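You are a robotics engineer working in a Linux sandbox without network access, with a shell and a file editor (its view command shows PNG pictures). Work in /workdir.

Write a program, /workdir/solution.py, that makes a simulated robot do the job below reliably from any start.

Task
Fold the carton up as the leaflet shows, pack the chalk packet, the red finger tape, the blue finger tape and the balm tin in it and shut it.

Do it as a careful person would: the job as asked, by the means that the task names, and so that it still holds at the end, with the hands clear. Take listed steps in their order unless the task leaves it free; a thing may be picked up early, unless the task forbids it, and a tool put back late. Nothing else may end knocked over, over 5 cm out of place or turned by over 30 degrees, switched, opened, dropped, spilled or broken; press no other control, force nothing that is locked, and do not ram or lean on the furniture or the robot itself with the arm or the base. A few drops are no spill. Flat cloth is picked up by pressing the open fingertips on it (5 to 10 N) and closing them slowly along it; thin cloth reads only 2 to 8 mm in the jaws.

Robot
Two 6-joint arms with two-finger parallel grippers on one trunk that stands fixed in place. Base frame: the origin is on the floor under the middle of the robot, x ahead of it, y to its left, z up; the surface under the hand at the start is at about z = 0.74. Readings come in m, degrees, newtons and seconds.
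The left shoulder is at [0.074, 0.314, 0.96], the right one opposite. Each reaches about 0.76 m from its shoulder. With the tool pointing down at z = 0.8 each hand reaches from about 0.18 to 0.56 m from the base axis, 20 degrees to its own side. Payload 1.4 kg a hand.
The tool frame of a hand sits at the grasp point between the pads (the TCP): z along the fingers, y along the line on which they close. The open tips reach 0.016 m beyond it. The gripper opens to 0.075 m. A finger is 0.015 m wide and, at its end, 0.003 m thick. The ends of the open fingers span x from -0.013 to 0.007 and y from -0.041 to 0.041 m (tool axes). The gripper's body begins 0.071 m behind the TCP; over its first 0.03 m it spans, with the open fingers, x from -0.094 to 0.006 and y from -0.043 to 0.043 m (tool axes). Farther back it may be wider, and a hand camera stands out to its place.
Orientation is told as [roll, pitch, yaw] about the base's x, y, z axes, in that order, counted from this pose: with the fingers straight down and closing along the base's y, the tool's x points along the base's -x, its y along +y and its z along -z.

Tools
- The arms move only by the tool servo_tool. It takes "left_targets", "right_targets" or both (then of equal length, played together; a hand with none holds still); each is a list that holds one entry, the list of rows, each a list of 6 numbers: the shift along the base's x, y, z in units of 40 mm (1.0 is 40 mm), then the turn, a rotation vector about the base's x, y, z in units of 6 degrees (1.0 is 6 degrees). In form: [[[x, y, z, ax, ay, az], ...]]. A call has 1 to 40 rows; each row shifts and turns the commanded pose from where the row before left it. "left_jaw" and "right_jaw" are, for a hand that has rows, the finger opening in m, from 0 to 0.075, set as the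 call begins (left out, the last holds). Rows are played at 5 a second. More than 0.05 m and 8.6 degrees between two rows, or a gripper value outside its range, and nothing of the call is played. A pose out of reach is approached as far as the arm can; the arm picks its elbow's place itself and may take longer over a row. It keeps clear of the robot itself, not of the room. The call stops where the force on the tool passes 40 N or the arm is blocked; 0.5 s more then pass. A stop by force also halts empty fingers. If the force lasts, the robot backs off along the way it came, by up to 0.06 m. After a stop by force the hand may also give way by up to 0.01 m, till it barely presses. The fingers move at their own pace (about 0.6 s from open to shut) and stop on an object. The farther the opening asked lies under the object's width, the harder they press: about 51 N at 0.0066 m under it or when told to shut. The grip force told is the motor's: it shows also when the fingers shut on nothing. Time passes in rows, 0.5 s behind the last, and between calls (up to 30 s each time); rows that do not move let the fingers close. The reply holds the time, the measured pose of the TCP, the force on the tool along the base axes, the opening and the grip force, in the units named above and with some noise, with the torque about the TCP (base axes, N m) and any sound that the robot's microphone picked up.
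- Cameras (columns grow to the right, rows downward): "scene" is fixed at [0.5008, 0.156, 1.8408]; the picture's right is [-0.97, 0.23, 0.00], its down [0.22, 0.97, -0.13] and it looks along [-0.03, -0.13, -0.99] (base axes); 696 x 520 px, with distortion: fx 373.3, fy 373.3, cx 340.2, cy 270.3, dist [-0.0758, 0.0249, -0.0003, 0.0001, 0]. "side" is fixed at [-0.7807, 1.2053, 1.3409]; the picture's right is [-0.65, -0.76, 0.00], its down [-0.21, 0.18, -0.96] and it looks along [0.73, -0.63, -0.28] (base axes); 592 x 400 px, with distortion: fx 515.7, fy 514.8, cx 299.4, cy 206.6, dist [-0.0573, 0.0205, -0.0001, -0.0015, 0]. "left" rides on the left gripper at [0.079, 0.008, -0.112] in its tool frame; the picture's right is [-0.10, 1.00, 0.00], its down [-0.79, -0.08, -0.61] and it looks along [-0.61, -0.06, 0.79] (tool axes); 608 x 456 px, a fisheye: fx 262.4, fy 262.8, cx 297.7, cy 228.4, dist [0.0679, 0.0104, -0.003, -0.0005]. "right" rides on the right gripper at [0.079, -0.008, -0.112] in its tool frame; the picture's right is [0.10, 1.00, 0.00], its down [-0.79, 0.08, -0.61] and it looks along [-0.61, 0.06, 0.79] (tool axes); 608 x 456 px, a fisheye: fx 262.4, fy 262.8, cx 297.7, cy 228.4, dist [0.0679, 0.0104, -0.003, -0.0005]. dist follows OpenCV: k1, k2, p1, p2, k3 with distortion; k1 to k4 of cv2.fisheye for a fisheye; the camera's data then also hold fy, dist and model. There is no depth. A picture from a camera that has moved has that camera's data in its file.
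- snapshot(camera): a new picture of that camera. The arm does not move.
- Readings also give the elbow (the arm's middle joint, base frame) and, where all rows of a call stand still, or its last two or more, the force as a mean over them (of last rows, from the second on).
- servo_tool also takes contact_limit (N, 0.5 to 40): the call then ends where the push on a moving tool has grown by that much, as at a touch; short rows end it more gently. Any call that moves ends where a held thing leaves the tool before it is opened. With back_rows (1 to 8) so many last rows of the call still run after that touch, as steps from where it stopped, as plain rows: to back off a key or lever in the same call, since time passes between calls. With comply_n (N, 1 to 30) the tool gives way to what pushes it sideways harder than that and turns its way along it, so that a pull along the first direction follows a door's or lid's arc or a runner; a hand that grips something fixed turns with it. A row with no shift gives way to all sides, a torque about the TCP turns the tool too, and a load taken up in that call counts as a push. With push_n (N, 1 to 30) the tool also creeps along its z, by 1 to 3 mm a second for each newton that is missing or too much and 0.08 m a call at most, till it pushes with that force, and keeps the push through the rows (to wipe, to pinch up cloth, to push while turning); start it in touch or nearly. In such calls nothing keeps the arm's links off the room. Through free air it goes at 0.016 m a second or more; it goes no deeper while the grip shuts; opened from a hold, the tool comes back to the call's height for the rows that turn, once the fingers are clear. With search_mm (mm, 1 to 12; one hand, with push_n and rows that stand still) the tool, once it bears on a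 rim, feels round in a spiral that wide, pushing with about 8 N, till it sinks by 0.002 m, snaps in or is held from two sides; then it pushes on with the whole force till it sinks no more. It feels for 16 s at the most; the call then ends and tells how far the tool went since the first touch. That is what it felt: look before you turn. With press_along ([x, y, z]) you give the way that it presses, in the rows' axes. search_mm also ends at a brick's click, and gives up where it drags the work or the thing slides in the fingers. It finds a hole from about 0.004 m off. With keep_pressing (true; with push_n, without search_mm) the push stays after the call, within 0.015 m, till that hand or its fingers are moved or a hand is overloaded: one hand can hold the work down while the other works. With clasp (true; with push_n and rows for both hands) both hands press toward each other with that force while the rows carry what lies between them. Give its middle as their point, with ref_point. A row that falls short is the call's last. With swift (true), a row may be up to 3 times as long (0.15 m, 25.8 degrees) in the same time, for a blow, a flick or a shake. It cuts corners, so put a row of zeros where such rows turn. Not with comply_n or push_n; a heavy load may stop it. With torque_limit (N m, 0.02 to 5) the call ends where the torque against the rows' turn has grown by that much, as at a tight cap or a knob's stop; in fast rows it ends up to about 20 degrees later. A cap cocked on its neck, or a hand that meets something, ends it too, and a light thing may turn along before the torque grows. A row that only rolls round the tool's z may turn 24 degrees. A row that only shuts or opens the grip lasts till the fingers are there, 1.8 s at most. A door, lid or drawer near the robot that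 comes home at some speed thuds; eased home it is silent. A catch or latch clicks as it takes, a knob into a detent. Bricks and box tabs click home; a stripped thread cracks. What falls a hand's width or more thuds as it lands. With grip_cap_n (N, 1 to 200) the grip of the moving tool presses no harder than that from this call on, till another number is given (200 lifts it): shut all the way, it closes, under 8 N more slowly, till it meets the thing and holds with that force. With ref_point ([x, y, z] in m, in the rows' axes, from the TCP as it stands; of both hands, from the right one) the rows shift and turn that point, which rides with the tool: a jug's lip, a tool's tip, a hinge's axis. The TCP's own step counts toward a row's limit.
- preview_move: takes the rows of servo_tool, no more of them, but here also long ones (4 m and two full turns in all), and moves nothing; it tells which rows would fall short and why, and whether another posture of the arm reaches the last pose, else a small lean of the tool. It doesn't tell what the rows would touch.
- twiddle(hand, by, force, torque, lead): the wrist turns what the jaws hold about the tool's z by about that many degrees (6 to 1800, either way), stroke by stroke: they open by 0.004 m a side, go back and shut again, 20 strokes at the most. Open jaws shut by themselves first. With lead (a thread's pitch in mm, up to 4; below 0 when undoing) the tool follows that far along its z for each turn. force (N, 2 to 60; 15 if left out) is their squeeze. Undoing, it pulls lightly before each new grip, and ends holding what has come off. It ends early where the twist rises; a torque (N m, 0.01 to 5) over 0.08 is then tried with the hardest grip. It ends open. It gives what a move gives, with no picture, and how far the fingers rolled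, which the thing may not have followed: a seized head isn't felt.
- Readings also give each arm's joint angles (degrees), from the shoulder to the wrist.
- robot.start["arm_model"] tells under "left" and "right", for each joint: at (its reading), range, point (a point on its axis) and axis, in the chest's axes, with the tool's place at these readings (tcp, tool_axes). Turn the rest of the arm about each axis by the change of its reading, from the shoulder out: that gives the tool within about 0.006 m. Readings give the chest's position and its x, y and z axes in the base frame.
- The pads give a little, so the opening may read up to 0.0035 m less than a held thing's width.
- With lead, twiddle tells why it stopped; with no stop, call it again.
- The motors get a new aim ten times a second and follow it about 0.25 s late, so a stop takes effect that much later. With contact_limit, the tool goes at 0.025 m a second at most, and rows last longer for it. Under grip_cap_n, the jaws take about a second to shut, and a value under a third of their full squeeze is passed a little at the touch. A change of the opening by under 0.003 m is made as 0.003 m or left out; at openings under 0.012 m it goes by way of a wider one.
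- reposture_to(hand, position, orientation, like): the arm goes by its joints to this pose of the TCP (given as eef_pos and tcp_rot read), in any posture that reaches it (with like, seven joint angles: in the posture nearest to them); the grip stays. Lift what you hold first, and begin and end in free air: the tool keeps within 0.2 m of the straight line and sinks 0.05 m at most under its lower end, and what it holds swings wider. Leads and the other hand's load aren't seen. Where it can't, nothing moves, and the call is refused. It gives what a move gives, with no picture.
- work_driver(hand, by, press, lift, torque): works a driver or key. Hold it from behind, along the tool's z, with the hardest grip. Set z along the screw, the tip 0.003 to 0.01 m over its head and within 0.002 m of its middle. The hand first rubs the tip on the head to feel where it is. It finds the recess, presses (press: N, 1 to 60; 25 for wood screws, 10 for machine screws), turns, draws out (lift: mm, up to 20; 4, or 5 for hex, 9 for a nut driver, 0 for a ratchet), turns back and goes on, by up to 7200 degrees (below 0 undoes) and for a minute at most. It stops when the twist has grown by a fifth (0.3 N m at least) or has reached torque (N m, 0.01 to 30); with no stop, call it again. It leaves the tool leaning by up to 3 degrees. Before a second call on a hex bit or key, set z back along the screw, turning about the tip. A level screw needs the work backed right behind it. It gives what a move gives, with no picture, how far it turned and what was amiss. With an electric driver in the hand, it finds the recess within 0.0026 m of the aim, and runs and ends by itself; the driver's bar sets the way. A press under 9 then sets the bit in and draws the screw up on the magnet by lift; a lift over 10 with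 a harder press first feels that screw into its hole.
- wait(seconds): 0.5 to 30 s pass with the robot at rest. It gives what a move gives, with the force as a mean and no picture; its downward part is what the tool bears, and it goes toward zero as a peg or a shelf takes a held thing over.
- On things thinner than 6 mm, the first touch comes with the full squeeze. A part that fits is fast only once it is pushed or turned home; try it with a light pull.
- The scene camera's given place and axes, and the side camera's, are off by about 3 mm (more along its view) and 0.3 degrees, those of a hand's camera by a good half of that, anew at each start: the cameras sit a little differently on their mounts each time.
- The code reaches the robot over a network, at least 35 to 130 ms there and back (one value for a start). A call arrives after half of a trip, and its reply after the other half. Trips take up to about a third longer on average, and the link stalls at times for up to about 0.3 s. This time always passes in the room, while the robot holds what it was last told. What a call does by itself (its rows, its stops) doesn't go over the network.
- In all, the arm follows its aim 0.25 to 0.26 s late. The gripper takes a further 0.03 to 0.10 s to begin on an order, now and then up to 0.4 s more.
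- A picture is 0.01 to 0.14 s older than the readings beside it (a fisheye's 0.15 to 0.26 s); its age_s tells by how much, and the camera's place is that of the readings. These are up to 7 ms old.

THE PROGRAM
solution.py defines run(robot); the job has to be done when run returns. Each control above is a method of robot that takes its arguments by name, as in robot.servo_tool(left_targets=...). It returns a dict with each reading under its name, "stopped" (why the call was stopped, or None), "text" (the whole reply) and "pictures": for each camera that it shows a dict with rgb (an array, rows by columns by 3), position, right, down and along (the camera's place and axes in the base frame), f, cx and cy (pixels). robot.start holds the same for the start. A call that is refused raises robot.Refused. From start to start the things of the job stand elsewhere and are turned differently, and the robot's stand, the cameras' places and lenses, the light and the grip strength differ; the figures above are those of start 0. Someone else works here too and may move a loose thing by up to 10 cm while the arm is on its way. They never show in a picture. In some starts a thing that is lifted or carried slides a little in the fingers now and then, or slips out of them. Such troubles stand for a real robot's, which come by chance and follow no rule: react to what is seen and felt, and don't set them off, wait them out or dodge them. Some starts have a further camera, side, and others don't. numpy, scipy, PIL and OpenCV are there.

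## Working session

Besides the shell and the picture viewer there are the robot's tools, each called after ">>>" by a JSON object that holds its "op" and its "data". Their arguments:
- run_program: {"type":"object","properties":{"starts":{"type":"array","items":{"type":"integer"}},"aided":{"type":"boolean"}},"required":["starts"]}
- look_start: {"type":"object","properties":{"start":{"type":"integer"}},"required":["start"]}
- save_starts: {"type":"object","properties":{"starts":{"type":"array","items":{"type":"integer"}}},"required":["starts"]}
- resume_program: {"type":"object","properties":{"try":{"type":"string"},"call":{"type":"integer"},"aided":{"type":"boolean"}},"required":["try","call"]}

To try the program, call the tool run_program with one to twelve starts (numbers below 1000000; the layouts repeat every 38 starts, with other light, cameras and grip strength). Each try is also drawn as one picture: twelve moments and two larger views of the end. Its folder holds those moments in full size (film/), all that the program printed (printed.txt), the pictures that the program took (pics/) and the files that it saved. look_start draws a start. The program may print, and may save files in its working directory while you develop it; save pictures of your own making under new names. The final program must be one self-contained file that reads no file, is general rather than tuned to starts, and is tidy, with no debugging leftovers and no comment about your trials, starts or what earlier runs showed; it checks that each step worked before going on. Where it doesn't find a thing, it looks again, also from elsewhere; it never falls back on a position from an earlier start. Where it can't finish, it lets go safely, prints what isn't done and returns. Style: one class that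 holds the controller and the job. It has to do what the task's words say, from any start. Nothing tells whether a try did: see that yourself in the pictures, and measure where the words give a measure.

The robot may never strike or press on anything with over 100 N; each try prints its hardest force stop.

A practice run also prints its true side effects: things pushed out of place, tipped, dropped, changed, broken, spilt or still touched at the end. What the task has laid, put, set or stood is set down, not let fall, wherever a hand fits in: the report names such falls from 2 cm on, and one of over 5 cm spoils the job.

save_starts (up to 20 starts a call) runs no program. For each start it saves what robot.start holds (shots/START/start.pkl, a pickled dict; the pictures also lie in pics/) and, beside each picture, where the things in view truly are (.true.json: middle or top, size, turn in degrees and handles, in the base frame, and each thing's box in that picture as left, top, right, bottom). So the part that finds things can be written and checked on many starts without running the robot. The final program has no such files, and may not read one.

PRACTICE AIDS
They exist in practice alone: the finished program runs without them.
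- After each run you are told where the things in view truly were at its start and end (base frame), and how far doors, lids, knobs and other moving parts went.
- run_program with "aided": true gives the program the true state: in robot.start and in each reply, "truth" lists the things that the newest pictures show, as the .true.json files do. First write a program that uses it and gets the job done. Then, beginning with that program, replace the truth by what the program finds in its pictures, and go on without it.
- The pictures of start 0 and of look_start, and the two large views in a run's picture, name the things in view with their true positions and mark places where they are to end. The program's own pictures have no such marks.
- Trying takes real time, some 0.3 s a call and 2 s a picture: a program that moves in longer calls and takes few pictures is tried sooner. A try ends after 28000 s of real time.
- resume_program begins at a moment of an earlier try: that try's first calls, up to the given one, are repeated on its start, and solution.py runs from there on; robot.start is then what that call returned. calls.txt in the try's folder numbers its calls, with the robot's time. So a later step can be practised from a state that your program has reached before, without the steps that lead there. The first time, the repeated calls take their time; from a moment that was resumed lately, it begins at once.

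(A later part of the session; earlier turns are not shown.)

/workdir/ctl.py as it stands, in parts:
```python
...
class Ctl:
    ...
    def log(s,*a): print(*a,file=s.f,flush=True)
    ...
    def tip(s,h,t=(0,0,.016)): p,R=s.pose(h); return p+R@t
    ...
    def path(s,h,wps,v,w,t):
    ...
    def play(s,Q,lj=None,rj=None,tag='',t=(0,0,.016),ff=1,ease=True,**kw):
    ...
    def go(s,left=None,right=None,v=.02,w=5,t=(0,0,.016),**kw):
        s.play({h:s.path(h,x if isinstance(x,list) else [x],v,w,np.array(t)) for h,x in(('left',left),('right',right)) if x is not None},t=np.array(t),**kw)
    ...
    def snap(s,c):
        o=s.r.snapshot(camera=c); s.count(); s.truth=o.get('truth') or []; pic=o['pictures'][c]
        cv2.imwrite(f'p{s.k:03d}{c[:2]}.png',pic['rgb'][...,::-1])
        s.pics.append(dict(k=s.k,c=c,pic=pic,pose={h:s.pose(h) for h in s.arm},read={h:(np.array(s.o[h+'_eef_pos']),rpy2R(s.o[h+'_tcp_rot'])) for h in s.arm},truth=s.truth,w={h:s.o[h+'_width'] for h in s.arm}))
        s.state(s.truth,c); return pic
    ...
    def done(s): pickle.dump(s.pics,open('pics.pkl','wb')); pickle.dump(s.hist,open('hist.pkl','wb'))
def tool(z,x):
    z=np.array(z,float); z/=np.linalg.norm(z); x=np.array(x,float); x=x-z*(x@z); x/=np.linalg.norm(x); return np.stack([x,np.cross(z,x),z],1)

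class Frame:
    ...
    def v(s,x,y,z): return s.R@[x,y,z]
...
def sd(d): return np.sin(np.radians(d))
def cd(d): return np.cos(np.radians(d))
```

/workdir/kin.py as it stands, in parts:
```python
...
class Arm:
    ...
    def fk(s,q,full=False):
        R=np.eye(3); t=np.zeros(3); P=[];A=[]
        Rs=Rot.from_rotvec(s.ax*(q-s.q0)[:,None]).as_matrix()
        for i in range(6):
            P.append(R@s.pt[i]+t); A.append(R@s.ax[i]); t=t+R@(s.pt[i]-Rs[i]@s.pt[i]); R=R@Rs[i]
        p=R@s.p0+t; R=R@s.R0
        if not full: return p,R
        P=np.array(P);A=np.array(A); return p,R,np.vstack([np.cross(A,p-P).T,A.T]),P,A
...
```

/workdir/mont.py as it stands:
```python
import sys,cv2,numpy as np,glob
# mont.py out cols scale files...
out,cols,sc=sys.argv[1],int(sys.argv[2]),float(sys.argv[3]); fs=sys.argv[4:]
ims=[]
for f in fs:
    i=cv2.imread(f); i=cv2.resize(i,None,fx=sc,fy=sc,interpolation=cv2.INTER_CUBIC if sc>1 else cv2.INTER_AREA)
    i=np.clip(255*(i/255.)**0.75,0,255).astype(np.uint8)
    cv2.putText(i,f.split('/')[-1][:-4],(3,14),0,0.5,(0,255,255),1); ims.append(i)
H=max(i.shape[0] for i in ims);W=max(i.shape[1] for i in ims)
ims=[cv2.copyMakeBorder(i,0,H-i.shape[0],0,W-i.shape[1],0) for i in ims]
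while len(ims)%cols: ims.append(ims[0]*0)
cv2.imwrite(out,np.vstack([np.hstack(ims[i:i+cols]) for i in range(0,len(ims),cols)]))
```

```bash
cd /workdir; D=runs/007_start23; cat $D/log.txt; python3 mont.py m1.png 3 .8 $D/p005le.png $D/p007le.png $D/p011le.png $D/p013le.png $D/p015le.png $D/p019le.png
```

```text
1  l tip [496.8 114.5 801.3] err [-2.1  0.4  1.3] dq [-0.1 -0.4  0.5  0.1 -0.3  0.4] F [-7.2, 3.4, -0.4] w 0.0 
1  r tip [353.5   7.  797.5] err [ 0.2 -1.3 -2.5] dq [-0.1  0.3  0.  -0.1  0.1 -0.2] F [-2.9, -1.2, 0.2] w 0.0 
2  l tip [497.6 112.8 746.7] err [-1.4 -1.2 -1.3] dq [ 0.1 -0.2  0.6 -0.5 -0.3  0.1] F [0.5, -0.9, 0.9] w 0.0 
2  r tip [349.2   4.8 744.2] err [-4.  -3.5 -3.8] dq [-0.   0.2  0.6  0.   0.1 -0.2] F [-0.2, -1.0, 1.1] w 0.0 
3    left  ([0.348, 0.058, 0.741], -174.0, 0)
4  l tip [496.1 113.6 738.5] err [-2.9 -0.5  0.4] dq [ 0.1 -0.6  1.  -0.3 -0.3  0.1] F [-1.0, 0.9, 4.3] w 0.0 
4  r tip [348.8   6.4 741.5] err [-4.4 -1.8 11.4] dq [-0.4 -1.7  0.4  2.  -1.4 -0.2] F [-0.7, -4.0, 8.7] w 0.0 
5    left  ([0.348, 0.058, 0.741], -174.0, 0)
6  l tip [492.3 112.1 740.4] err [11.3 -0.1  1.5] dq [-0.5 -0.3  0.  -2.1  0.3 -0.6] F [6.4, -0.1, 0.0] w 0.0 
7    left  ([0.348, 0.058, 0.741], -174.0, 0)
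8 a5 l tip [481.9 110.7 746.7] err [ 0.5 -1.5  3.1] dq [ 0.  -0.  -0.7  0.8 -0.3 -0.2] F [-1.6, 0.8, -1.8] w 0.0 
9    left ls=1 ([0.348, 0.059, 0.741], -174.0, 0)
10 a10 l tip [482.4 109.8 747.6] err [ 1.5 -2.3  0.4] dq [ 0.1  0.4 -0.9  0.4 -0.3 -0. ] F [3.2, -2.2, -2.4] w 0.0 
11    left ls=1 ([0.348, 0.059, 0.741], -174.0, 0)
12 a20 l tip [472.4 114.9 749.4] err [-6.6  3.  -4.9] dq [-0.   0.2  0.9  0.2 -0.3 -0.1] F [4.7, -1.9, -1.8] w 0.0 
13    left ls=1 ([0.348, 0.059, 0.741], -174.0, 0)
14 a30 l tip [470.5 114.3 755.8] err [-5.4  2.6 -5.1] dq [-0.1  0.2  0.9 -0.  -0.3 -0.3] F [5.0, -1.1, -0.6] w 0.0 
15    left ls=1 ([0.348, 0.059, 0.741], -174.0, 0)
16 a45 l tip [464.  113.9 763.1] err [-5.3  2.9 -6.6] dq [-0.1  0.5  0.7  0.  -0.3 -0.3] F [4.4, -1.7, -0.9] w 0.0 
17    left ls=1 ([0.348, 0.059, 0.741], -174.0, 0)
18 a60 l tip [463.5 113.6 763.6] err [  2.8   3.5 -12.7] dq [-0.6  2.7 -1.8  0.4 -0.3 -0.9] F [3.3, -1.6, -1.2] w 0.0 
19    left ls=1 ([0.348, 0.059, 0.741], -174.0, 0)
20 a75 l tip [463.2 113.4 763.8] err [ 12.6   4.4 -16.7] dq [-1.4  4.9 -4.8  1.3 -0.4 -1.6] F [4.5, -2.1, -1.6] w 0.0 
21    left ls=1 ([0.348, 0.059, 0.741], -174.0, 0)
22 a90 l tip [459.  114.6 764. ] err [ 19.2   6.7 -18. ] dq [-2.1  6.4 -7.1  2.5 -0.4 -2.3] F [4.8, -2.2, -2.0] w 0.0 
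23    left ls=1 ([0.348, 0.06, 0.741], -174.0, 0)
24  l tip [513.4 119.6 780. ] err [ 20.4   6.2 -10. ] dq [ -1.8   8.6 -13.9   7.4  -0.2  -1.8] F [-6.8, 2.9, -0.1] w 0.0 
25    left ls=1 ([0.348, 0.06, 0.741], -174.0, 0)
```

View /workdir/m1.png

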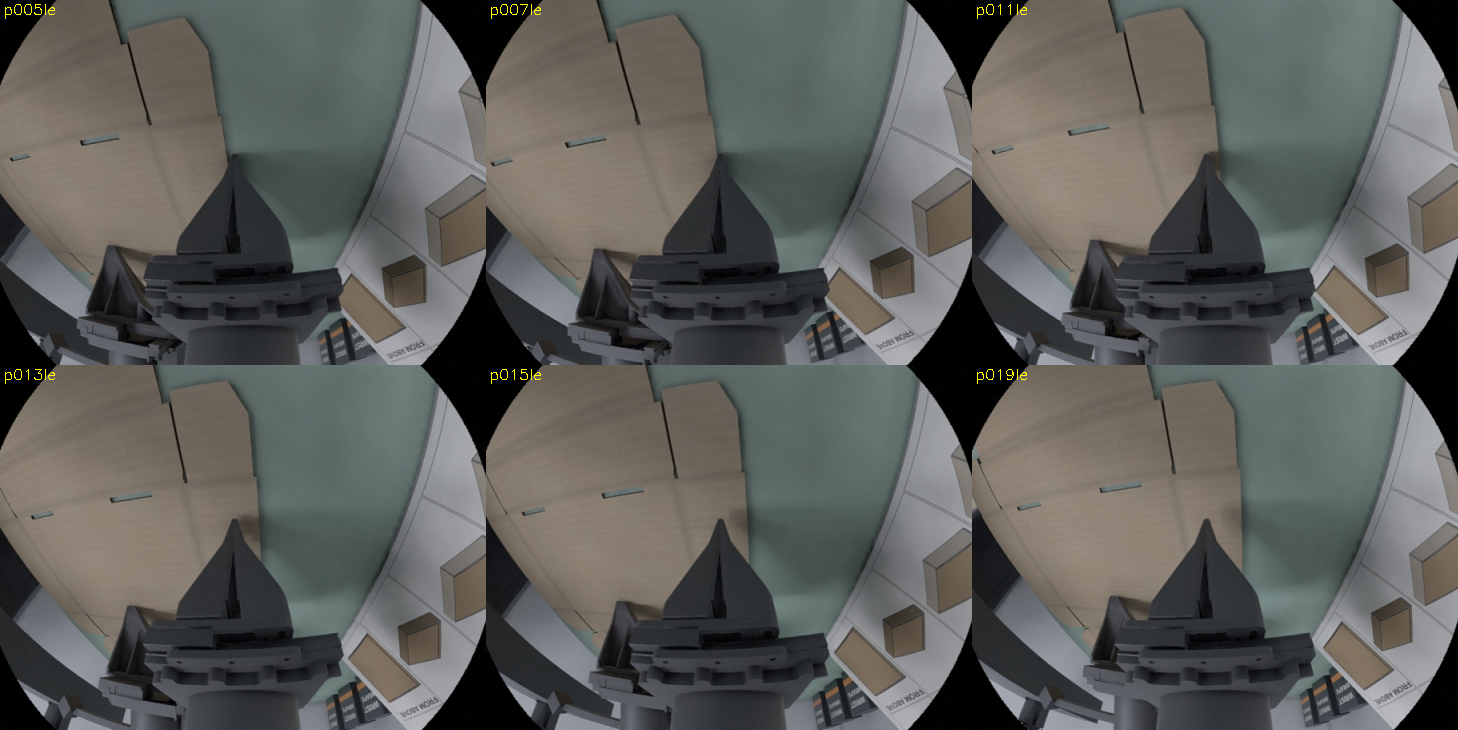

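```bash
cd /workdir
cat > solution.py <<'E'
import sys; sys.path.insert(0,'/workdir')
from ctl import *
def run(robot):
    c=Ctl(robot,23); C=Frame(.348,.058,-174)
    Rr=Rx(25)@Rz(6)@R0
    def RL(t): return tool(C.v(0,sd(t),-cd(t)),C.v(1,0,0))
    w=.03; T=(0,w/2+.001,.016); print(RL(45)@T-RL(45)@[0,0,.016])
    c.go(right=(C(0,.06,.06),Rr),left=(C(-.12,-.15,.07),RL(45)),rj=0,lj=w)
    c.go(right=(C(0,.06,.008),Rr),v=.008); c.go(right=(C(0,.06,-.010),Rr),v=.004)
    for t in(45,25,5):
        R=RL(t); c.log('tilt',t)
        c.go(left=(C(-.122,-.15,.03),R),t=T); c.go(left=(C(-.122,-.148,.005),R),t=T,v=.006)
        c.go(left=(C(-.122,-.148,-.002),R),t=T,v=.003)
        c.go(left=(C(-.122,-.136,-.002),R),t=T,v=.003); c.snap('left')
        c.go(left=(C(-.122,-.128,-.002),R),t=T,v=.003); c.snap('left')
        c.go(left=(C(-.122,-.126,.004),R),t=T,v=.002); c.snap('left')
        c.go(left=(C(-.122,-.122,.015),R),t=T,v=.003); c.snap('left')
        c.go(left=(C(-.122,-.155,.015),R),t=T,v=.008); c.snap('left')
        c.go(left=[(C(-.122,-.155,.07),RL(5)),(C(-.122,-.13,.07),None),(C(-.122,-.135,-.004),None),(C(-.122,-.135,.03),None)],t=T,v=.012); c.snap('left')
    c.done()
E
```

```text
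(no output)
```

>>> {"op": "run_program", "data": {"starts": [23], "aided": true}}

```text
start 23: the program ran to its end; ended at 70 s after 48 calls; force stops 0; side effects: kit box is still touched; picture: runs/008_start23/film.png
truly, at the start (base frame, m): carton middle [0.348, 0.058, 0.741], turned -174.0 degrees; chalk packet middle [0.317, 0.348, 0.752], turned -179.0 degrees; carton inside top [0.348, 0.057, 0.743], turned -174.0 degrees; finger tape middle [0.357, 0.425, 0.75], turned -7.0 degrees; finger tape middle [0.62, -0.343, 0.75], turned 4.0 degrees; balm tin middle [0.534, -0.228, 0.75], turned 34.0 degrees; carton inner wall middle [0.332, 0.219, 0.741], turned to -0.0 degrees (shut 90.0, open 0.0); carton wall top middle [0.335, 0.192, 0.741], turned to -0.0 degrees (shut 90.0, open 0.0); carton front wall middle [0.338, 0.164, 0.741], turned to -0.0 degrees (shut 90.0, open 0.0); carton left front ear middle [0.458, 0.177, 0.741], turned to -0.0 degrees (shut 90.0, open 0.0); carton right back ear middle [0.238, -0.059, 0.741], turned to 0.0 degrees (shut 90.0, open 0.0); carton right front ear middle [0.217, 0.153, 0.741], turned to -0.0 degrees (shut 90.0, open 0.0); carton right lid wing middle [0.259, -0.162, 0.741], turned to 0.0 degrees (shut 90.0, open 0.0); carton back wall middle [0.359, -0.047, 0.741], turned to -0.0 degrees (shut 90.0, open 0.0); carton right side middle [0.228, 0.046, 0.741], turned to 0.0 degrees (shut 90.0, open 0.0); carton lid middle [0.369, -0.148, 0.741], turned to 0.0 degrees (shut 90.0, open 0.0)
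truly, at the end (base frame, m): carton middle [0.349, 0.061, 0.741], turned -175.0 degrees; chalk packet middle [0.317, 0.348, 0.752], turned -179.0 degrees; carton inside top [0.349, 0.06, 0.743], turned -175.0 degrees; finger tape middle [0.357, 0.425, 0.75], turned -7.0 degrees; finger tape middle [0.62, -0.343, 0.75], turned 4.0 degrees; balm tin middle [0.534, -0.228, 0.75], turned 34.0 degrees; carton back wall middle [0.358, -0.045, 0.741], turned to 0.0 degrees (shut 90.0, open 0.0); carton left front ear middle [0.46, 0.179, 0.742], turned to 0.0 degrees (shut 90.0, open 0.0); carton right back ear middle [0.238, -0.055, 0.742], turned to 0.0 degrees (shut 90.0, open 0.0); carton wall top middle [0.337, 0.195, 0.742], turned to -0.0 degrees (shut 90.0, open 0.0); carton front wall middle [0.34, 0.167, 0.742], turned to 0.0 degrees (shut 90.0, open 0.0); carton left side middle [0.47, 0.072, 0.741], turned to 0.0 degrees (shut 90.0, open 0.0); carton left back ear middle [0.479, -0.033, 0.742], turned to 0.0 degrees (shut 90.0, open 0.0); carton inner wall middle [0.335, 0.222, 0.742], turned to -0.0 degrees (shut 90.0, open 0.0); carton right side middle [0.228, 0.051, 0.741], turned to 0.0 degrees (shut 90.0, open 0.0); carton lid middle [0.367, -0.145, 0.742], turned to -0.0 degrees (shut 90.0, open 0.0)
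truly, parts that move: carton inner wall turns from 90 (shut) to 0 (open) degrees: -0 at the start, -0 to -0 on the way, -0 at the end; carton wall top turns from 90 (shut) to 0 (open) degrees: -0 at the start, -0 to -0 on the way, -0 at the end; carton front wall turns from 90 (shut) to 0 (open) degrees: -0 at the start, -0 to -0 on the way, 0 at the end; carton left front ear turns from 90 (shut) to 0 (open) degrees: -0 at the start, -0 to 9.6 on the way, 0 at the end; carton right back ear turns from 90 (shut) to 0 (open) degrees: 0 at the start, 0 to 0 on the way, 0 at the end; carton right front ear turns from 90 (shut) to 0 (open) degrees: -0 at the start, -0 to -0 on the way, -0 at the end; carton right lid wing turns from 90 (shut) to 0 (open) degrees: 0 at the start, 0 to 0 on the way, 0 at the end; carton back wall turns from 90 (shut) to 0 (open) degrees: -0 at the start, -0 to -0 on the way, 0 at the end
[-0.0012  0.0113 -0.0113]
```

```bash
cd /workdir; D=$(ls -d runs/*|tail -1); sed 's/dq \[[^]]*\]//' $D/log.txt; python3 mont.py m1.png 4 .7 $(ls $D/p0*le.png | head -12)
```

```text
1  l tip [453.4 221.3 809.5] err [ 1.7  1.5 -0.5]  F [-5.3, -1.6, 0.6] w 29.8 
1  r tip [353.9  -4.  797.5] err [-0.4 -2.3 -2.5]  F [-0.9, 0.1, 0.7] w 0.0 
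2  r tip [351.5  -4.  745. ] err [-2.8 -2.3 -2.9]  F [1.0, 0.2, 1.6] w 0.0 
3  r tip [349.9  -2.9 741.6] err [-4.4 -1.2 11.5]  F [-0.3, -2.9, 9.6] w 0.0 
tilt 45
4  l tip [450.3 220.4 768.8] err [-3.4  0.4 -1.2]  F [-0.4, 0.0, 2.0] w 29.8 
5  l tip [450.3 218.9 743.2] err [-3.6  0.9 -1.8]  F [-0.4, 0.6, 1.5] w 29.8 
6  l tip [450.  218.3 739.1] err [-3.9  0.4  1. ]  F [-1.2, 2.8, 3.9] w 29.8 
7  l tip [454.6 207.7 740.2] err [-0.5  1.6  2.2]  F [2.9, 1.0, 0.2] w 29.8 
8    left  ([0.348, 0.059, 0.741], -174.0, 0)
9  l tip [456.1 205.8 740.1] err [0.2 7.8 2.1]  F [2.5, 4.5, -0.4] w 30.1 
10    left  ([0.348, 0.059, 0.741], -175.0, 0)
11  l tip [449.8 204.5 741. ] err [-6.4  8.5 -3. ]  F [2.5, 5.4, -0.9] w 30.1 
12    left  ([0.349, 0.059, 0.741], -175.0, 0)
13  l tip [449.  192.2 750.5] err [-7.6  0.1 -4.4]  F [3.6, 0.4, -1.9] w 29.8 
14    left  ([0.349, 0.059, 0.741], -175.0, 0)
15  l tip [452.  225.2 754.9] err [-1.2  0.3 -0.2]  F [-5.4, -1.8, 0.9] w 29.8 
16    left  ([0.349, 0.059, 0.741], -175.0, 0)
17  l tip [453.8 207.  769.2] err [-1.4  2.  -0.8]  F [-0.1, -0.2, -1.8] w 29.8 
18    left  ([0.349, 0.059, 0.741], -175.0, 0)
tilt 25
19  l tip [450.6 222.2 766.3] err [-3.1  2.3 -3.7]  F [3.4, 0.8, -1.0] w 29.8 
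20  l tip [449.7 218.4 742.7] err [-4.1  0.5 -2.3]  F [-0.2, 1.0, 1.2] w 29.8 
21  l tip [449.6 218.3 738.7] err [-4.2  0.3  0.6]  F [0.3, 1.7, 5.2] w 29.8 
22  l tip [452.9 211.7 738.9] err [-2.2  5.7  0.9]  F [-4.3, 2.5, 2.9] w 30.1 
23    left  ([0.349, 0.06, 0.741], -175.0, 0)
24  l tip [456.1 207.1 739.2] err [0.1 9.  1.2]  F [-5.8, 2.7, 3.2] w 30.1 
25    left  ([0.349, 0.06, 0.741], -175.0, 0)
26  l tip [456.2 206.9 741.4] err [ 0.1 10.9 -2.6]  F [-0.7, 3.2, -1.5] w 30.1 
27    left  ([0.349, 0.06, 0.741], -175.0, 0)
28  l tip [456.4 206.1 750. ] err [-0.1 14.  -4.9]  F [-0.2, 3.9, -2.5] w 30.1 
29    left lfe=9 ([0.349, 0.06, 0.741], -175.0, 0)
30  l tip [446.4 225.3 751.8] err [-6.7  0.4 -3.2]  F [3.7, -0.9, -2.0] w 29.8 
31    left  ([0.349, 0.06, 0.741], -175.0, 0)
32  l tip [453.8 207.1 767.6] err [-1.4  2.1 -2.4]  F [-0.6, 0.7, -1.2] w 29.8 
33    left  ([0.349, 0.06, 0.741], -175.0, 0)
tilt 5
34  l tip [451.1 221.6 767.7] err [-2.6  1.7 -2.3]  F [4.4, 0.4, -1.8] w 29.8 
35  l tip [451.1 220.5 742.6] err [-2.8  2.6 -2.4]  F [0.8, 0.3, 1.5] w 29.8 
36  l tip [452.  220.  738.6] err [-1.9  2.   0.6]  F [0.7, -0.1, 3.3] w 29.8 
37  l tip [453.1 210.5 739.5] err [-2.   4.5  1.5]  F [-3.9, 1.6, 1.1] w 29.8 
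38    left  ([0.349, 0.061, 0.741], -175.0, 0)
39  l tip [453.5 208.1 740. ] err [-2.5 10.   2. ]  F [-4.8, 2.9, 2.8] w 29.8 
40    left  ([0.349, 0.061, 0.741], -175.0, 0)
41  l tip [454.  207.8 743.6] err [-2.1 11.8 -0.4]  F [1.6, 1.9, -2.1] w 30.1 
42    left lfe=2 ([0.349, 0.061, 0.741], -175.0, 0)
43  l tip [454.  206.9 751.9] err [-2.6 14.8 -3. ]  F [-0.7, 3.8, -1.5] w 30.1 
44    left lfe=10 ([0.349, 0.061, 0.741], -175.0, 0)
45  l tip [449.3 229.4 750.3] err [-3.8  4.5 -4.7]  F [4.1, -1.1, -1.3] w 29.8 
46    left  ([0.349, 0.061, 0.741], -175.0, 0)
47  l tip [454.5 208.9 768. ] err [-0.7  3.9 -2. ]  F [-0.8, 0.9, -2.0] w 29.8 
48    left  ([0.349, 0.061, 0.741], -175.0, 0)
```

View /workdir/m1.png

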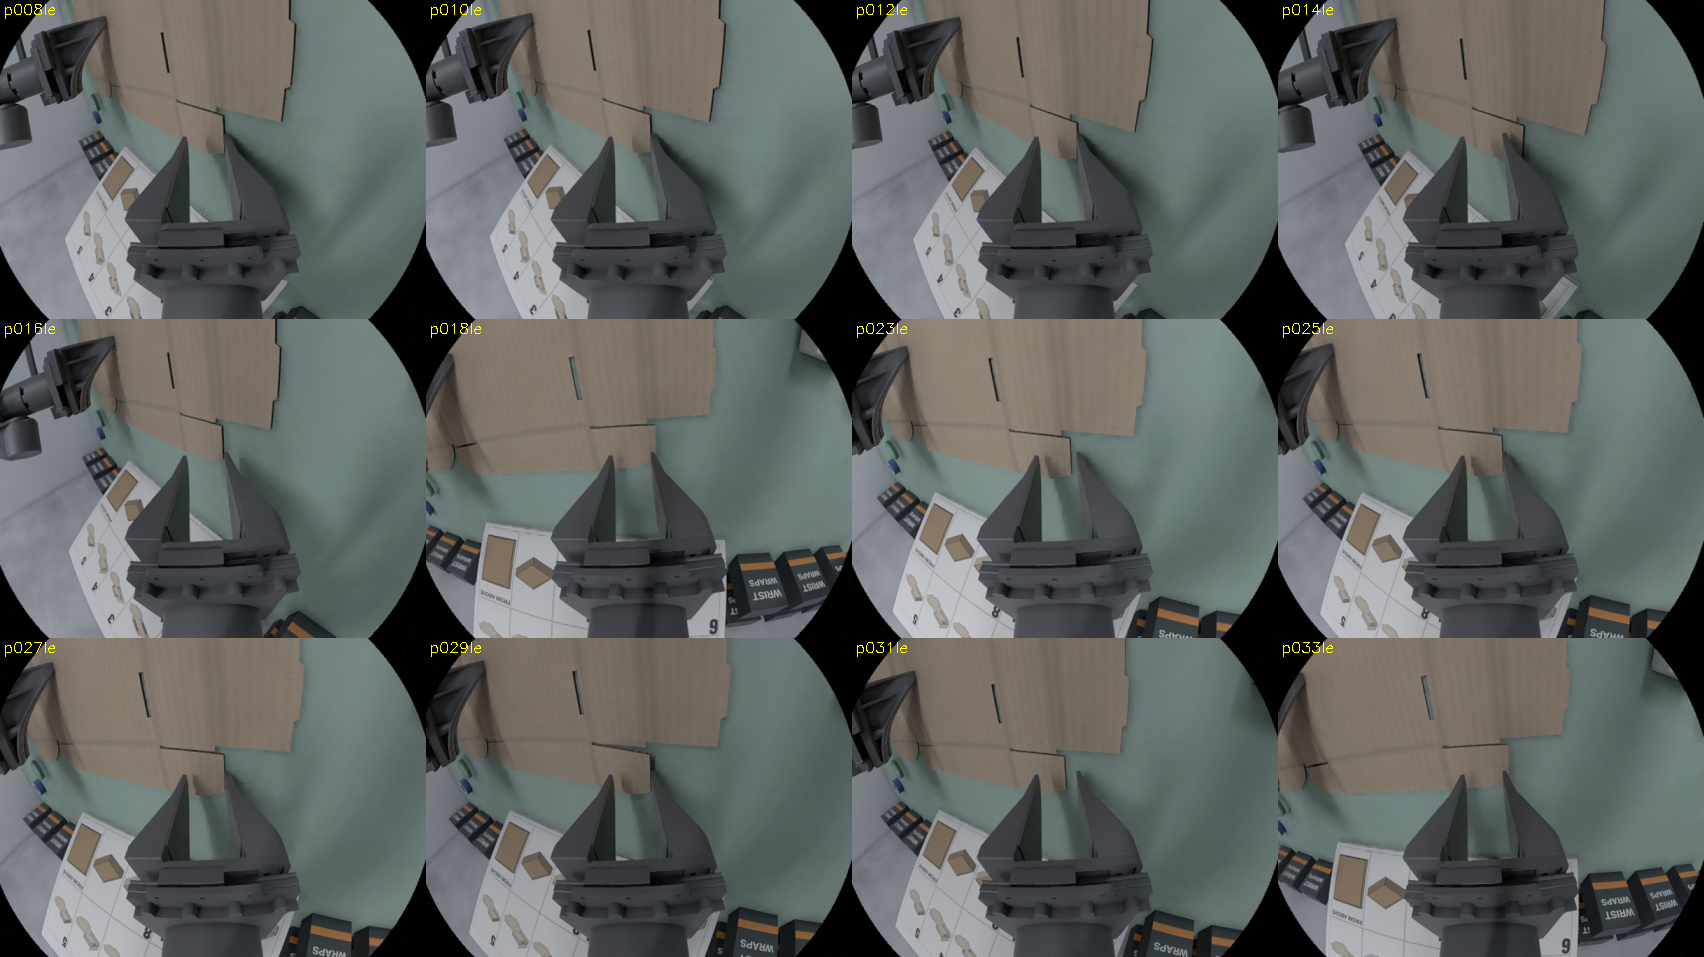

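```bash
cd /workdir
cat > solution.py <<'E'
import sys; sys.path.insert(0,'/workdir')
from ctl import *
def run(robot):
    c=Ctl(robot,23); C=Frame(.348,.058,-174)
    Rr=Rx(38)@Rz(6)@R0
    def RL(t,l=20): return rv(C.v(np.radians(l),0,0))@tool(C.v(sd(t),0,-cd(t)),C.v(0,-1,0))
    w=.03; T=(0,w/2+.001,.016); print(RL(8)@T-RL(8)@[0,0,.016],RL(8)[:,2])
    T=(-.004,w/2+.001,.016); y=-.045
    c.go(right=(C(0,.06,.06),Rr),left=(C(-.15,y,.07),RL(8)),rj=0,lj=w)
    c.go(right=(C(0,.06,.008),Rr),v=.008); c.go(right=(C(0,.06,-.012),Rr),v=.004)
    R=RL(8)
    c.go(left=(C(-.157,y,.005),R),t=T,v=.008)
    c.go(left=(C(-.157,y,-.001),R),t=T,v=.003)
    c.go(left=(C(-.132,y,-.001),R),t=T,v=.003); c.snap('left')
    def arc(a,r): return C(-.0965-r*cd(a),y,.049*sd(a))
    for a in(8,16,25,35,45):
        c.go(left=(arc(a,.036),R),t=T,v=.003,tag=f'a{a}'); c.snap('left')
    c.go(left=(C(-.16,y,.035),R),t=T,v=.006); c.snap('left')
    c.done()
E
```

```text
(no output)
```

>>> {"op": "run_program", "data": {"starts": [23], "aided": true}}

```text
start 23: the program ran to its end; ended at 29 s after 19 calls; force stops 0; side effects: kit box is still touched; picture: runs/009_start23/film.png
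truly, at the start (base frame, m): carton middle [0.348, 0.058, 0.741], turned -174.0 degrees; chalk packet middle [0.317, 0.348, 0.752], turned -179.0 degrees; carton inside top [0.348, 0.057, 0.743], turned -174.0 degrees; finger tape middle [0.357, 0.425, 0.75], turned -7.0 degrees; finger tape middle [0.62, -0.343, 0.75], turned 4.0 degrees; balm tin middle [0.534, -0.228, 0.75], turned 34.0 degrees; carton inner wall middle [0.332, 0.219, 0.741], turned to -0.0 degrees (shut 90.0, open 0.0); carton wall top middle [0.335, 0.192, 0.741], turned to -0.0 degrees (shut 90.0, open 0.0); carton front wall middle [0.338, 0.164, 0.741], turned to -0.0 degrees (shut 90.0, open 0.0); carton left front ear middle [0.458, 0.177, 0.741], turned to -0.0 degrees (shut 90.0, open 0.0); carton right back ear middle [0.238, -0.059, 0.741], turned to 0.0 degrees (shut 90.0, open 0.0); carton right front ear middle [0.217, 0.153, 0.741], turned to -0.0 degrees (shut 90.0, open 0.0); carton right lid wing middle [0.259, -0.162, 0.741], turned to 0.0 degrees (shut 90.0, open 0.0); carton back wall middle [0.359, -0.047, 0.741], turned to -0.0 degrees (shut 90.0, open 0.0); carton right side middle [0.228, 0.046, 0.741], turned to 0.0 degrees (shut 90.0, open 0.0); carton lid middle [0.369, -0.148, 0.741], turned to 0.0 degrees (shut 90.0, open 0.0)
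truly, at the end (base frame, m): carton middle [0.347, 0.065, 0.741], turned -174.0 degrees; chalk packet middle [0.317, 0.348, 0.752], turned -179.0 degrees; carton inside top [0.347, 0.063, 0.743], turned -174.0 degrees; finger tape middle [0.357, 0.425, 0.75], turned -7.0 degrees; finger tape middle [0.62, -0.343, 0.75], turned 4.0 degrees; balm tin middle [0.534, -0.228, 0.75], turned 34.0 degrees; carton back wall middle [0.359, -0.041, 0.741], turned to 0.0 degrees (shut 90.0, open 0.0); carton left side middle [0.467, 0.078, 0.742], turned to 0.0 degrees (shut 90.0, open 0.0); carton left front ear middle [0.455, 0.185, 0.742], turned to 0.0 degrees (shut 90.0, open 0.0); carton right back ear middle [0.238, -0.054, 0.742], turned to 0.0 degrees (shut 90.0, open 0.0); carton left back ear middle [0.479, -0.027, 0.742], turned to 0.0 degrees (shut 90.0, open 0.0); carton lid middle [0.37, -0.141, 0.742], turned to -0.0 degrees (shut 90.0, open 0.0); carton right side middle [0.226, 0.051, 0.742], turned to 0.0 degrees (shut 90.0, open 0.0); carton front wall middle [0.335, 0.17, 0.742], turned to 0.0 degrees (shut 90.0, open 0.0); carton wall top middle [0.332, 0.198, 0.742], turned to -0.0 degrees (shut 90.0, open 0.0); carton right lid wing middle [0.26, -0.157, 0.742], turned to 0.0 degrees (shut 90.0, open 0.0)
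truly, parts that move: carton inner wall turns from 90 (shut) to 0 (open) degrees: -0 at the start, -0 to -0 on the way, -0 at the end; carton wall top turns from 90 (shut) to 0 (open) degrees: -0 at the start, -0 to -0 on the way, -0 at the end; carton front wall turns from 90 (shut) to 0 (open) degrees: -0 at the start, -0 to -0 on the way, 0 at the end; carton left front ear turns from 90 (shut) to 0 (open) degrees: -0 at the start, -0 to -0 on the way, 0 at the end; carton right back ear turns from 90 (shut) to 0 (open) degrees: 0 at the start, 0 to 0 on the way, 0 at the end; carton right front ear turns from 90 (shut) to 0 (open) degrees: -0 at the start, -0 to -0 on the way, -0 at the end; carton right lid wing turns from 90 (shut) to 0 (open) degrees: 0 at the start, 0 to 0 on the way, 0 at the end; carton back wall turns from 90 (shut) to 0 (open) degrees: -0 at the start, -0 to -0 on the way, 0 at the end
[ 0.0158  0.0009 -0.0021] [-0.103  -0.3514 -0.9305]
```

```bash
cd /workdir; D=$(ls -d runs/*|tail -1); sed 's/dq \[[^]]*\]//' $D/log.txt; python3 mont.py m1.png 4 .7 $(ls $D/p0*le.png | head -12)
```

```text
1  l tip [490.4 118.1 810.6] err [-2.1 -0.4  0.6]  F [-7.3, 2.0, -0.6] w 29.8 
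1  r tip [352.8  -4.2 795.4] err [-1.4 -2.5 -4.6]  F [0.5, 0.8, 1.0] w 0.0 
2  r tip [351.2  -5.  744.7] err [-3.1 -3.3 -3.3]  F [0.4, -0.5, 1.3] w 0.0 
3  r tip [350.6   1.3 742. ] err [-3.7  3.  14. ]  F [-1.9, -3.7, 9.3] w 0.0 
4  l tip [497.5 118.2 744.1] err [-1.9 -0.9 -0.9]  F [0.1, -0.4, 2.0] w 29.8 
5  l tip [497.8 117.7 742.1] err [-1.6 -1.5  3.1]  F [0.3, 1.5, 5.9] w 29.8 
6  l tip [490.6 116.3 744.2] err [16.1 -0.3  5.2]  F [5.2, 0.9, 0.9] w 30.1 
7    left  ([0.348, 0.063, 0.741], -174.0, 0)
8 a8 l tip [476.3 116.4 747.6] err [ 1.6 -0.1  0.9]  F [-0.9, 0.6, -1.2] w 29.8 
9    left  ([0.347, 0.064, 0.741], -174.0, 0)
10 a16 l tip [477.1 115.8 754.1] err [ 3.4 -0.6  0.6]  F [3.3, -0.4, -1.4] w 29.8 
11    left  ([0.347, 0.064, 0.741], -174.0, 0)
12 a25 l tip [466.1 118.  755.4] err [-5.6  1.8 -5.2]  F [4.9, -0.2, -0.6] w 29.8 
13    left  ([0.347, 0.065, 0.741], -174.0, 0)
14 a35 l tip [463.2 118.2 763.1] err [-5.3  2.3 -4.9]  F [3.7, -1.1, -0.8] w 29.8 
15    left  ([0.347, 0.065, 0.741], -174.0, 0)
16 a45 l tip [460.4 118.1 770.2] err [-4.1  2.6 -4.4]  F [3.9, -1.1, -1.1] w 29.8 
17    left  ([0.347, 0.065, 0.741], -174.0, 0)
18  l tip [502.  120.1 775.4] err [-0.4  0.6  0.4]  F [-5.6, 1.0, 1.5] w 29.8 
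19    left  ([0.347, 0.065, 0.741], -174.0, 0)
```

View /workdir/m1.png

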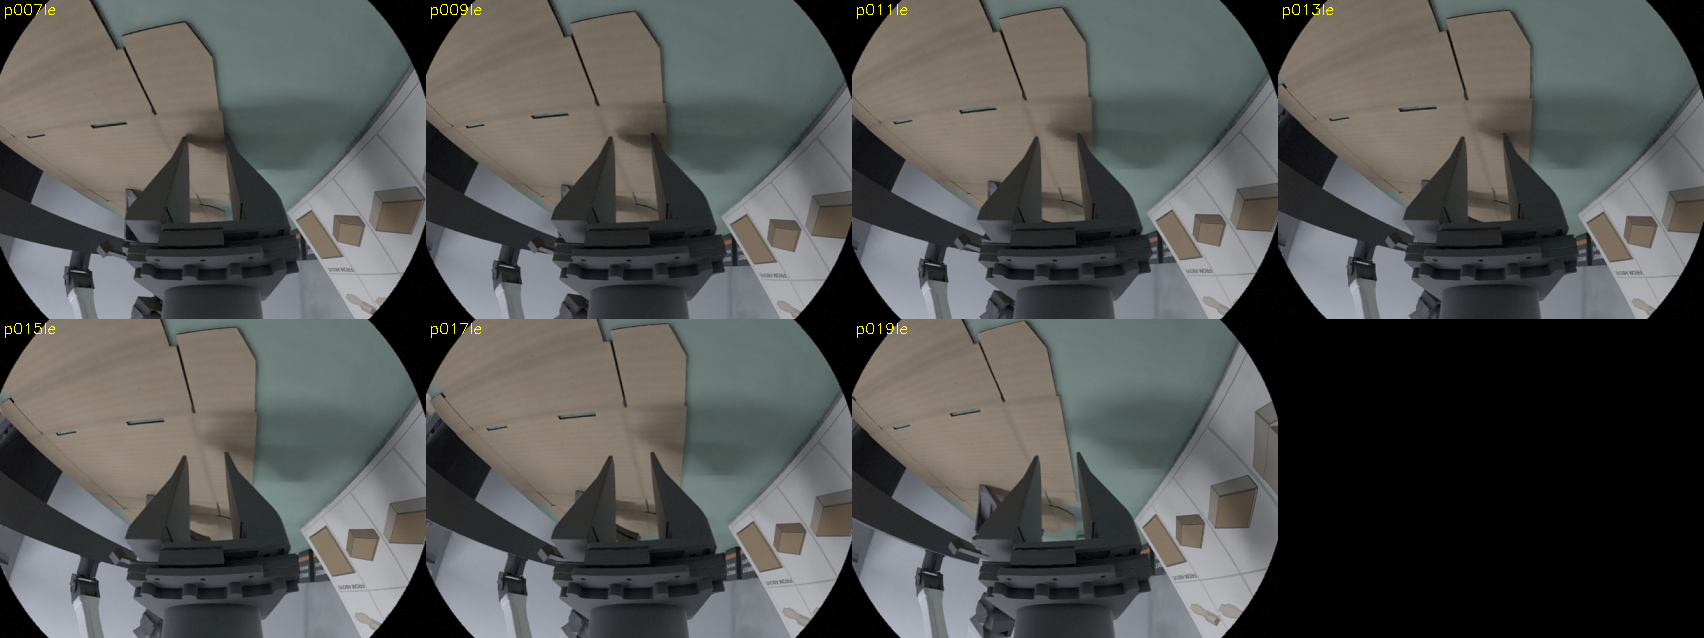

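```bash
cd /workdir; cat > solution.py <<'E'
import sys; sys.path.insert(0,'/workdir')
from ctl import *
def run(robot):
    c=Ctl(robot,23); D=[]
    c.go(left=([.36,.2,.9],R0),right=([.36,-.2,.9],R0),lj=0,rj=0)
    for P,R in[([.45,.27,.74],R0),([.48,.27,.74],Ry(-30)@R0),([.44,.25,.74],Rx(-30)@R0),([.42,.27,.74],Ry(20)@Rz(-90)@R0),([.45,.28,.74],Rx(25)@Rz(-60)@R0),([.56,.27,.74],Ry(-20)@R0)]:
        P=np.array(P); c.go(left=(P+[0,0,.03],R)); c.go(left=(P+[0,0,.004],R),v=.006); c.go(left=(P,R),v=.003)
        a=c.arm['left']; q0=c.q('left'); p,B,J,_,_=a.fk(q0,True); Jt=J[:3]+np.cross(J[3:].T,B@[0,0,.016]).T; Kq=np.array([80,80,80,10,10,10.])
        for F in([0,0,-3],[0,0,-6],[0,0,-12],[4,0,-12],[-4,0,-12],[0,4,-12],[0,-4,-12],[0,0,-12],[0,0,-6],[0,0,-3],[0,0,0]):
            q=q0+Jt.T@F/Kq; c.play({'left':[q*.5+.5*c.qd['left'],q,q,q,q]},ff=0,ease=False)
            D.append(dict(F=F,qc=c.qc['left'],q=c.q('left'),q0=q0,J=J,Jt=Jt,Fm=c.o.get('left_mean force'),T=c.o['left_torque'],tip=c.tip('left'),P=P))
        c.qd['left']=c.q('left'); c.go(left=(P+[0,0,.03],R))
    pickle.dump(D,open('D.pkl','wb')); c.done()
E
```

```text
(no output)
```

>>> {"op": "run_program", "data": {"starts": [23]}}

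```text
start 23: the program ran to its end; ended at 157 s after 91 calls; force stops 0; side effects: none; picture: runs/010_start23/film.png
truly, at the start (base frame, m): carton middle [0.348, 0.058, 0.741], turned -174.0 degrees; chalk packet middle [0.317, 0.348, 0.752], turned -179.0 degrees; carton inside top [0.348, 0.057, 0.743], turned -174.0 degrees; finger tape middle [0.357, 0.425, 0.75], turned -7.0 degrees; finger tape middle [0.62, -0.343, 0.75], turned 4.0 degrees; balm tin middle [0.534, -0.228, 0.75], turned 34.0 degrees; carton inner wall middle [0.332, 0.219, 0.741], turned to -0.0 degrees (shut 90.0, open 0.0); carton wall top middle [0.335, 0.192, 0.741], turned to -0.0 degrees (shut 90.0, open 0.0); carton front wall middle [0.338, 0.164, 0.741], turned to -0.0 degrees (shut 90.0, open 0.0); carton left front ear middle [0.458, 0.177, 0.741], turned to -0.0 degrees (shut 90.0, open 0.0); carton right back ear middle [0.238, -0.059, 0.741], turned to 0.0 degrees (shut 90.0, open 0.0); carton right front ear middle [0.217, 0.153, 0.741], turned to -0.0 degrees (shut 90.0, open 0.0); carton right lid wing middle [0.259, -0.162, 0.741], turned to 0.0 degrees (shut 90.0, open 0.0); carton back wall middle [0.359, -0.047, 0.741], turned to -0.0 degrees (shut 90.0, open 0.0); carton right side middle [0.228, 0.046, 0.741], turned to 0.0 degrees (shut 90.0, open 0.0); carton lid middle [0.369, -0.148, 0.741], turned to 0.0 degrees (shut 90.0, open 0.0)
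truly, at the end (base frame, m): carton middle [0.348, 0.058, 0.741], turned -174.0 degrees; chalk packet middle [0.317, 0.348, 0.752], turned -179.0 degrees; carton inside top [0.348, 0.057, 0.743], turned -174.0 degrees; finger tape middle [0.357, 0.425, 0.75], turned -7.0 degrees; finger tape middle [0.62, -0.343, 0.75], turned 4.0 degrees; balm tin middle [0.534, -0.228, 0.75], turned 34.0 degrees; carton left front ear middle [0.458, 0.177, 0.741], turned to -0.0 degrees (shut 90.0, open 0.0); carton lid flap middle [0.378, -0.244, 0.741], turned to 0.0 degrees (shut 90.0, open 0.0); wrist wrap pack middle [0.67, 0.4, 0.79], turned -90.0 degrees; carton lid middle [0.369, -0.148, 0.741], turned to 0.0 degrees (shut 90.0, open 0.0); carton right lid wing middle [0.259, -0.162, 0.741], turned to 0.0 degrees (shut 90.0, open 0.0); leaflet middle [0.704, 0.117, 0.873], turned -87.0 degrees; carton left lid wing middle [0.479, -0.14, 0.741], turned to 0.0 degrees (shut 90.0, open 0.0); carton left side middle [0.469, 0.07, 0.741], turned to 0.0 degrees (shut 90.0, open 0.0); carton back wall middle [0.359, -0.047, 0.741], turned to -0.0 degrees (shut 90.0, open 0.0); carton inner wall middle [0.332, 0.219, 0.741], turned to -0.0 degrees (shut 90.0, open 0.0)
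truly, parts that move: carton inner wall turns from 90 (shut) to 0 (open) degrees: -0 at the start, -0 to -0 on the way, -0 at the end; carton wall top turns from 90 (shut) to 0 (open) degrees: -0 at the start, -0 to -0 on the way, -0 at the end; carton front wall turns from 90 (shut) to 0 (open) degrees: -0 at the start, -0 to -0 on the way, -0 at the end; carton left front ear turns from 90 (shut) to 0 (open) degrees: -0 at the start, -0 to -0 on the way, -0 at the end; carton right back ear turns from 90 (shut) to 0 (open) degrees: 0 at the start, 0 to 0 on the way, 0 at the end; carton right front ear turns from 90 (shut) to 0 (open) degrees: -0 at the start, -0 to -0 on the way, -0 at the end; carton right lid wing turns from 90 (shut) to 0 (open) degrees: 0 at the start, 0 to 0 on the way, 0 at the end; carton back wall turns from 90 (shut) to 0 (open) degrees: -0 at the start, -0 to -0 on the way, -0 at the end
```

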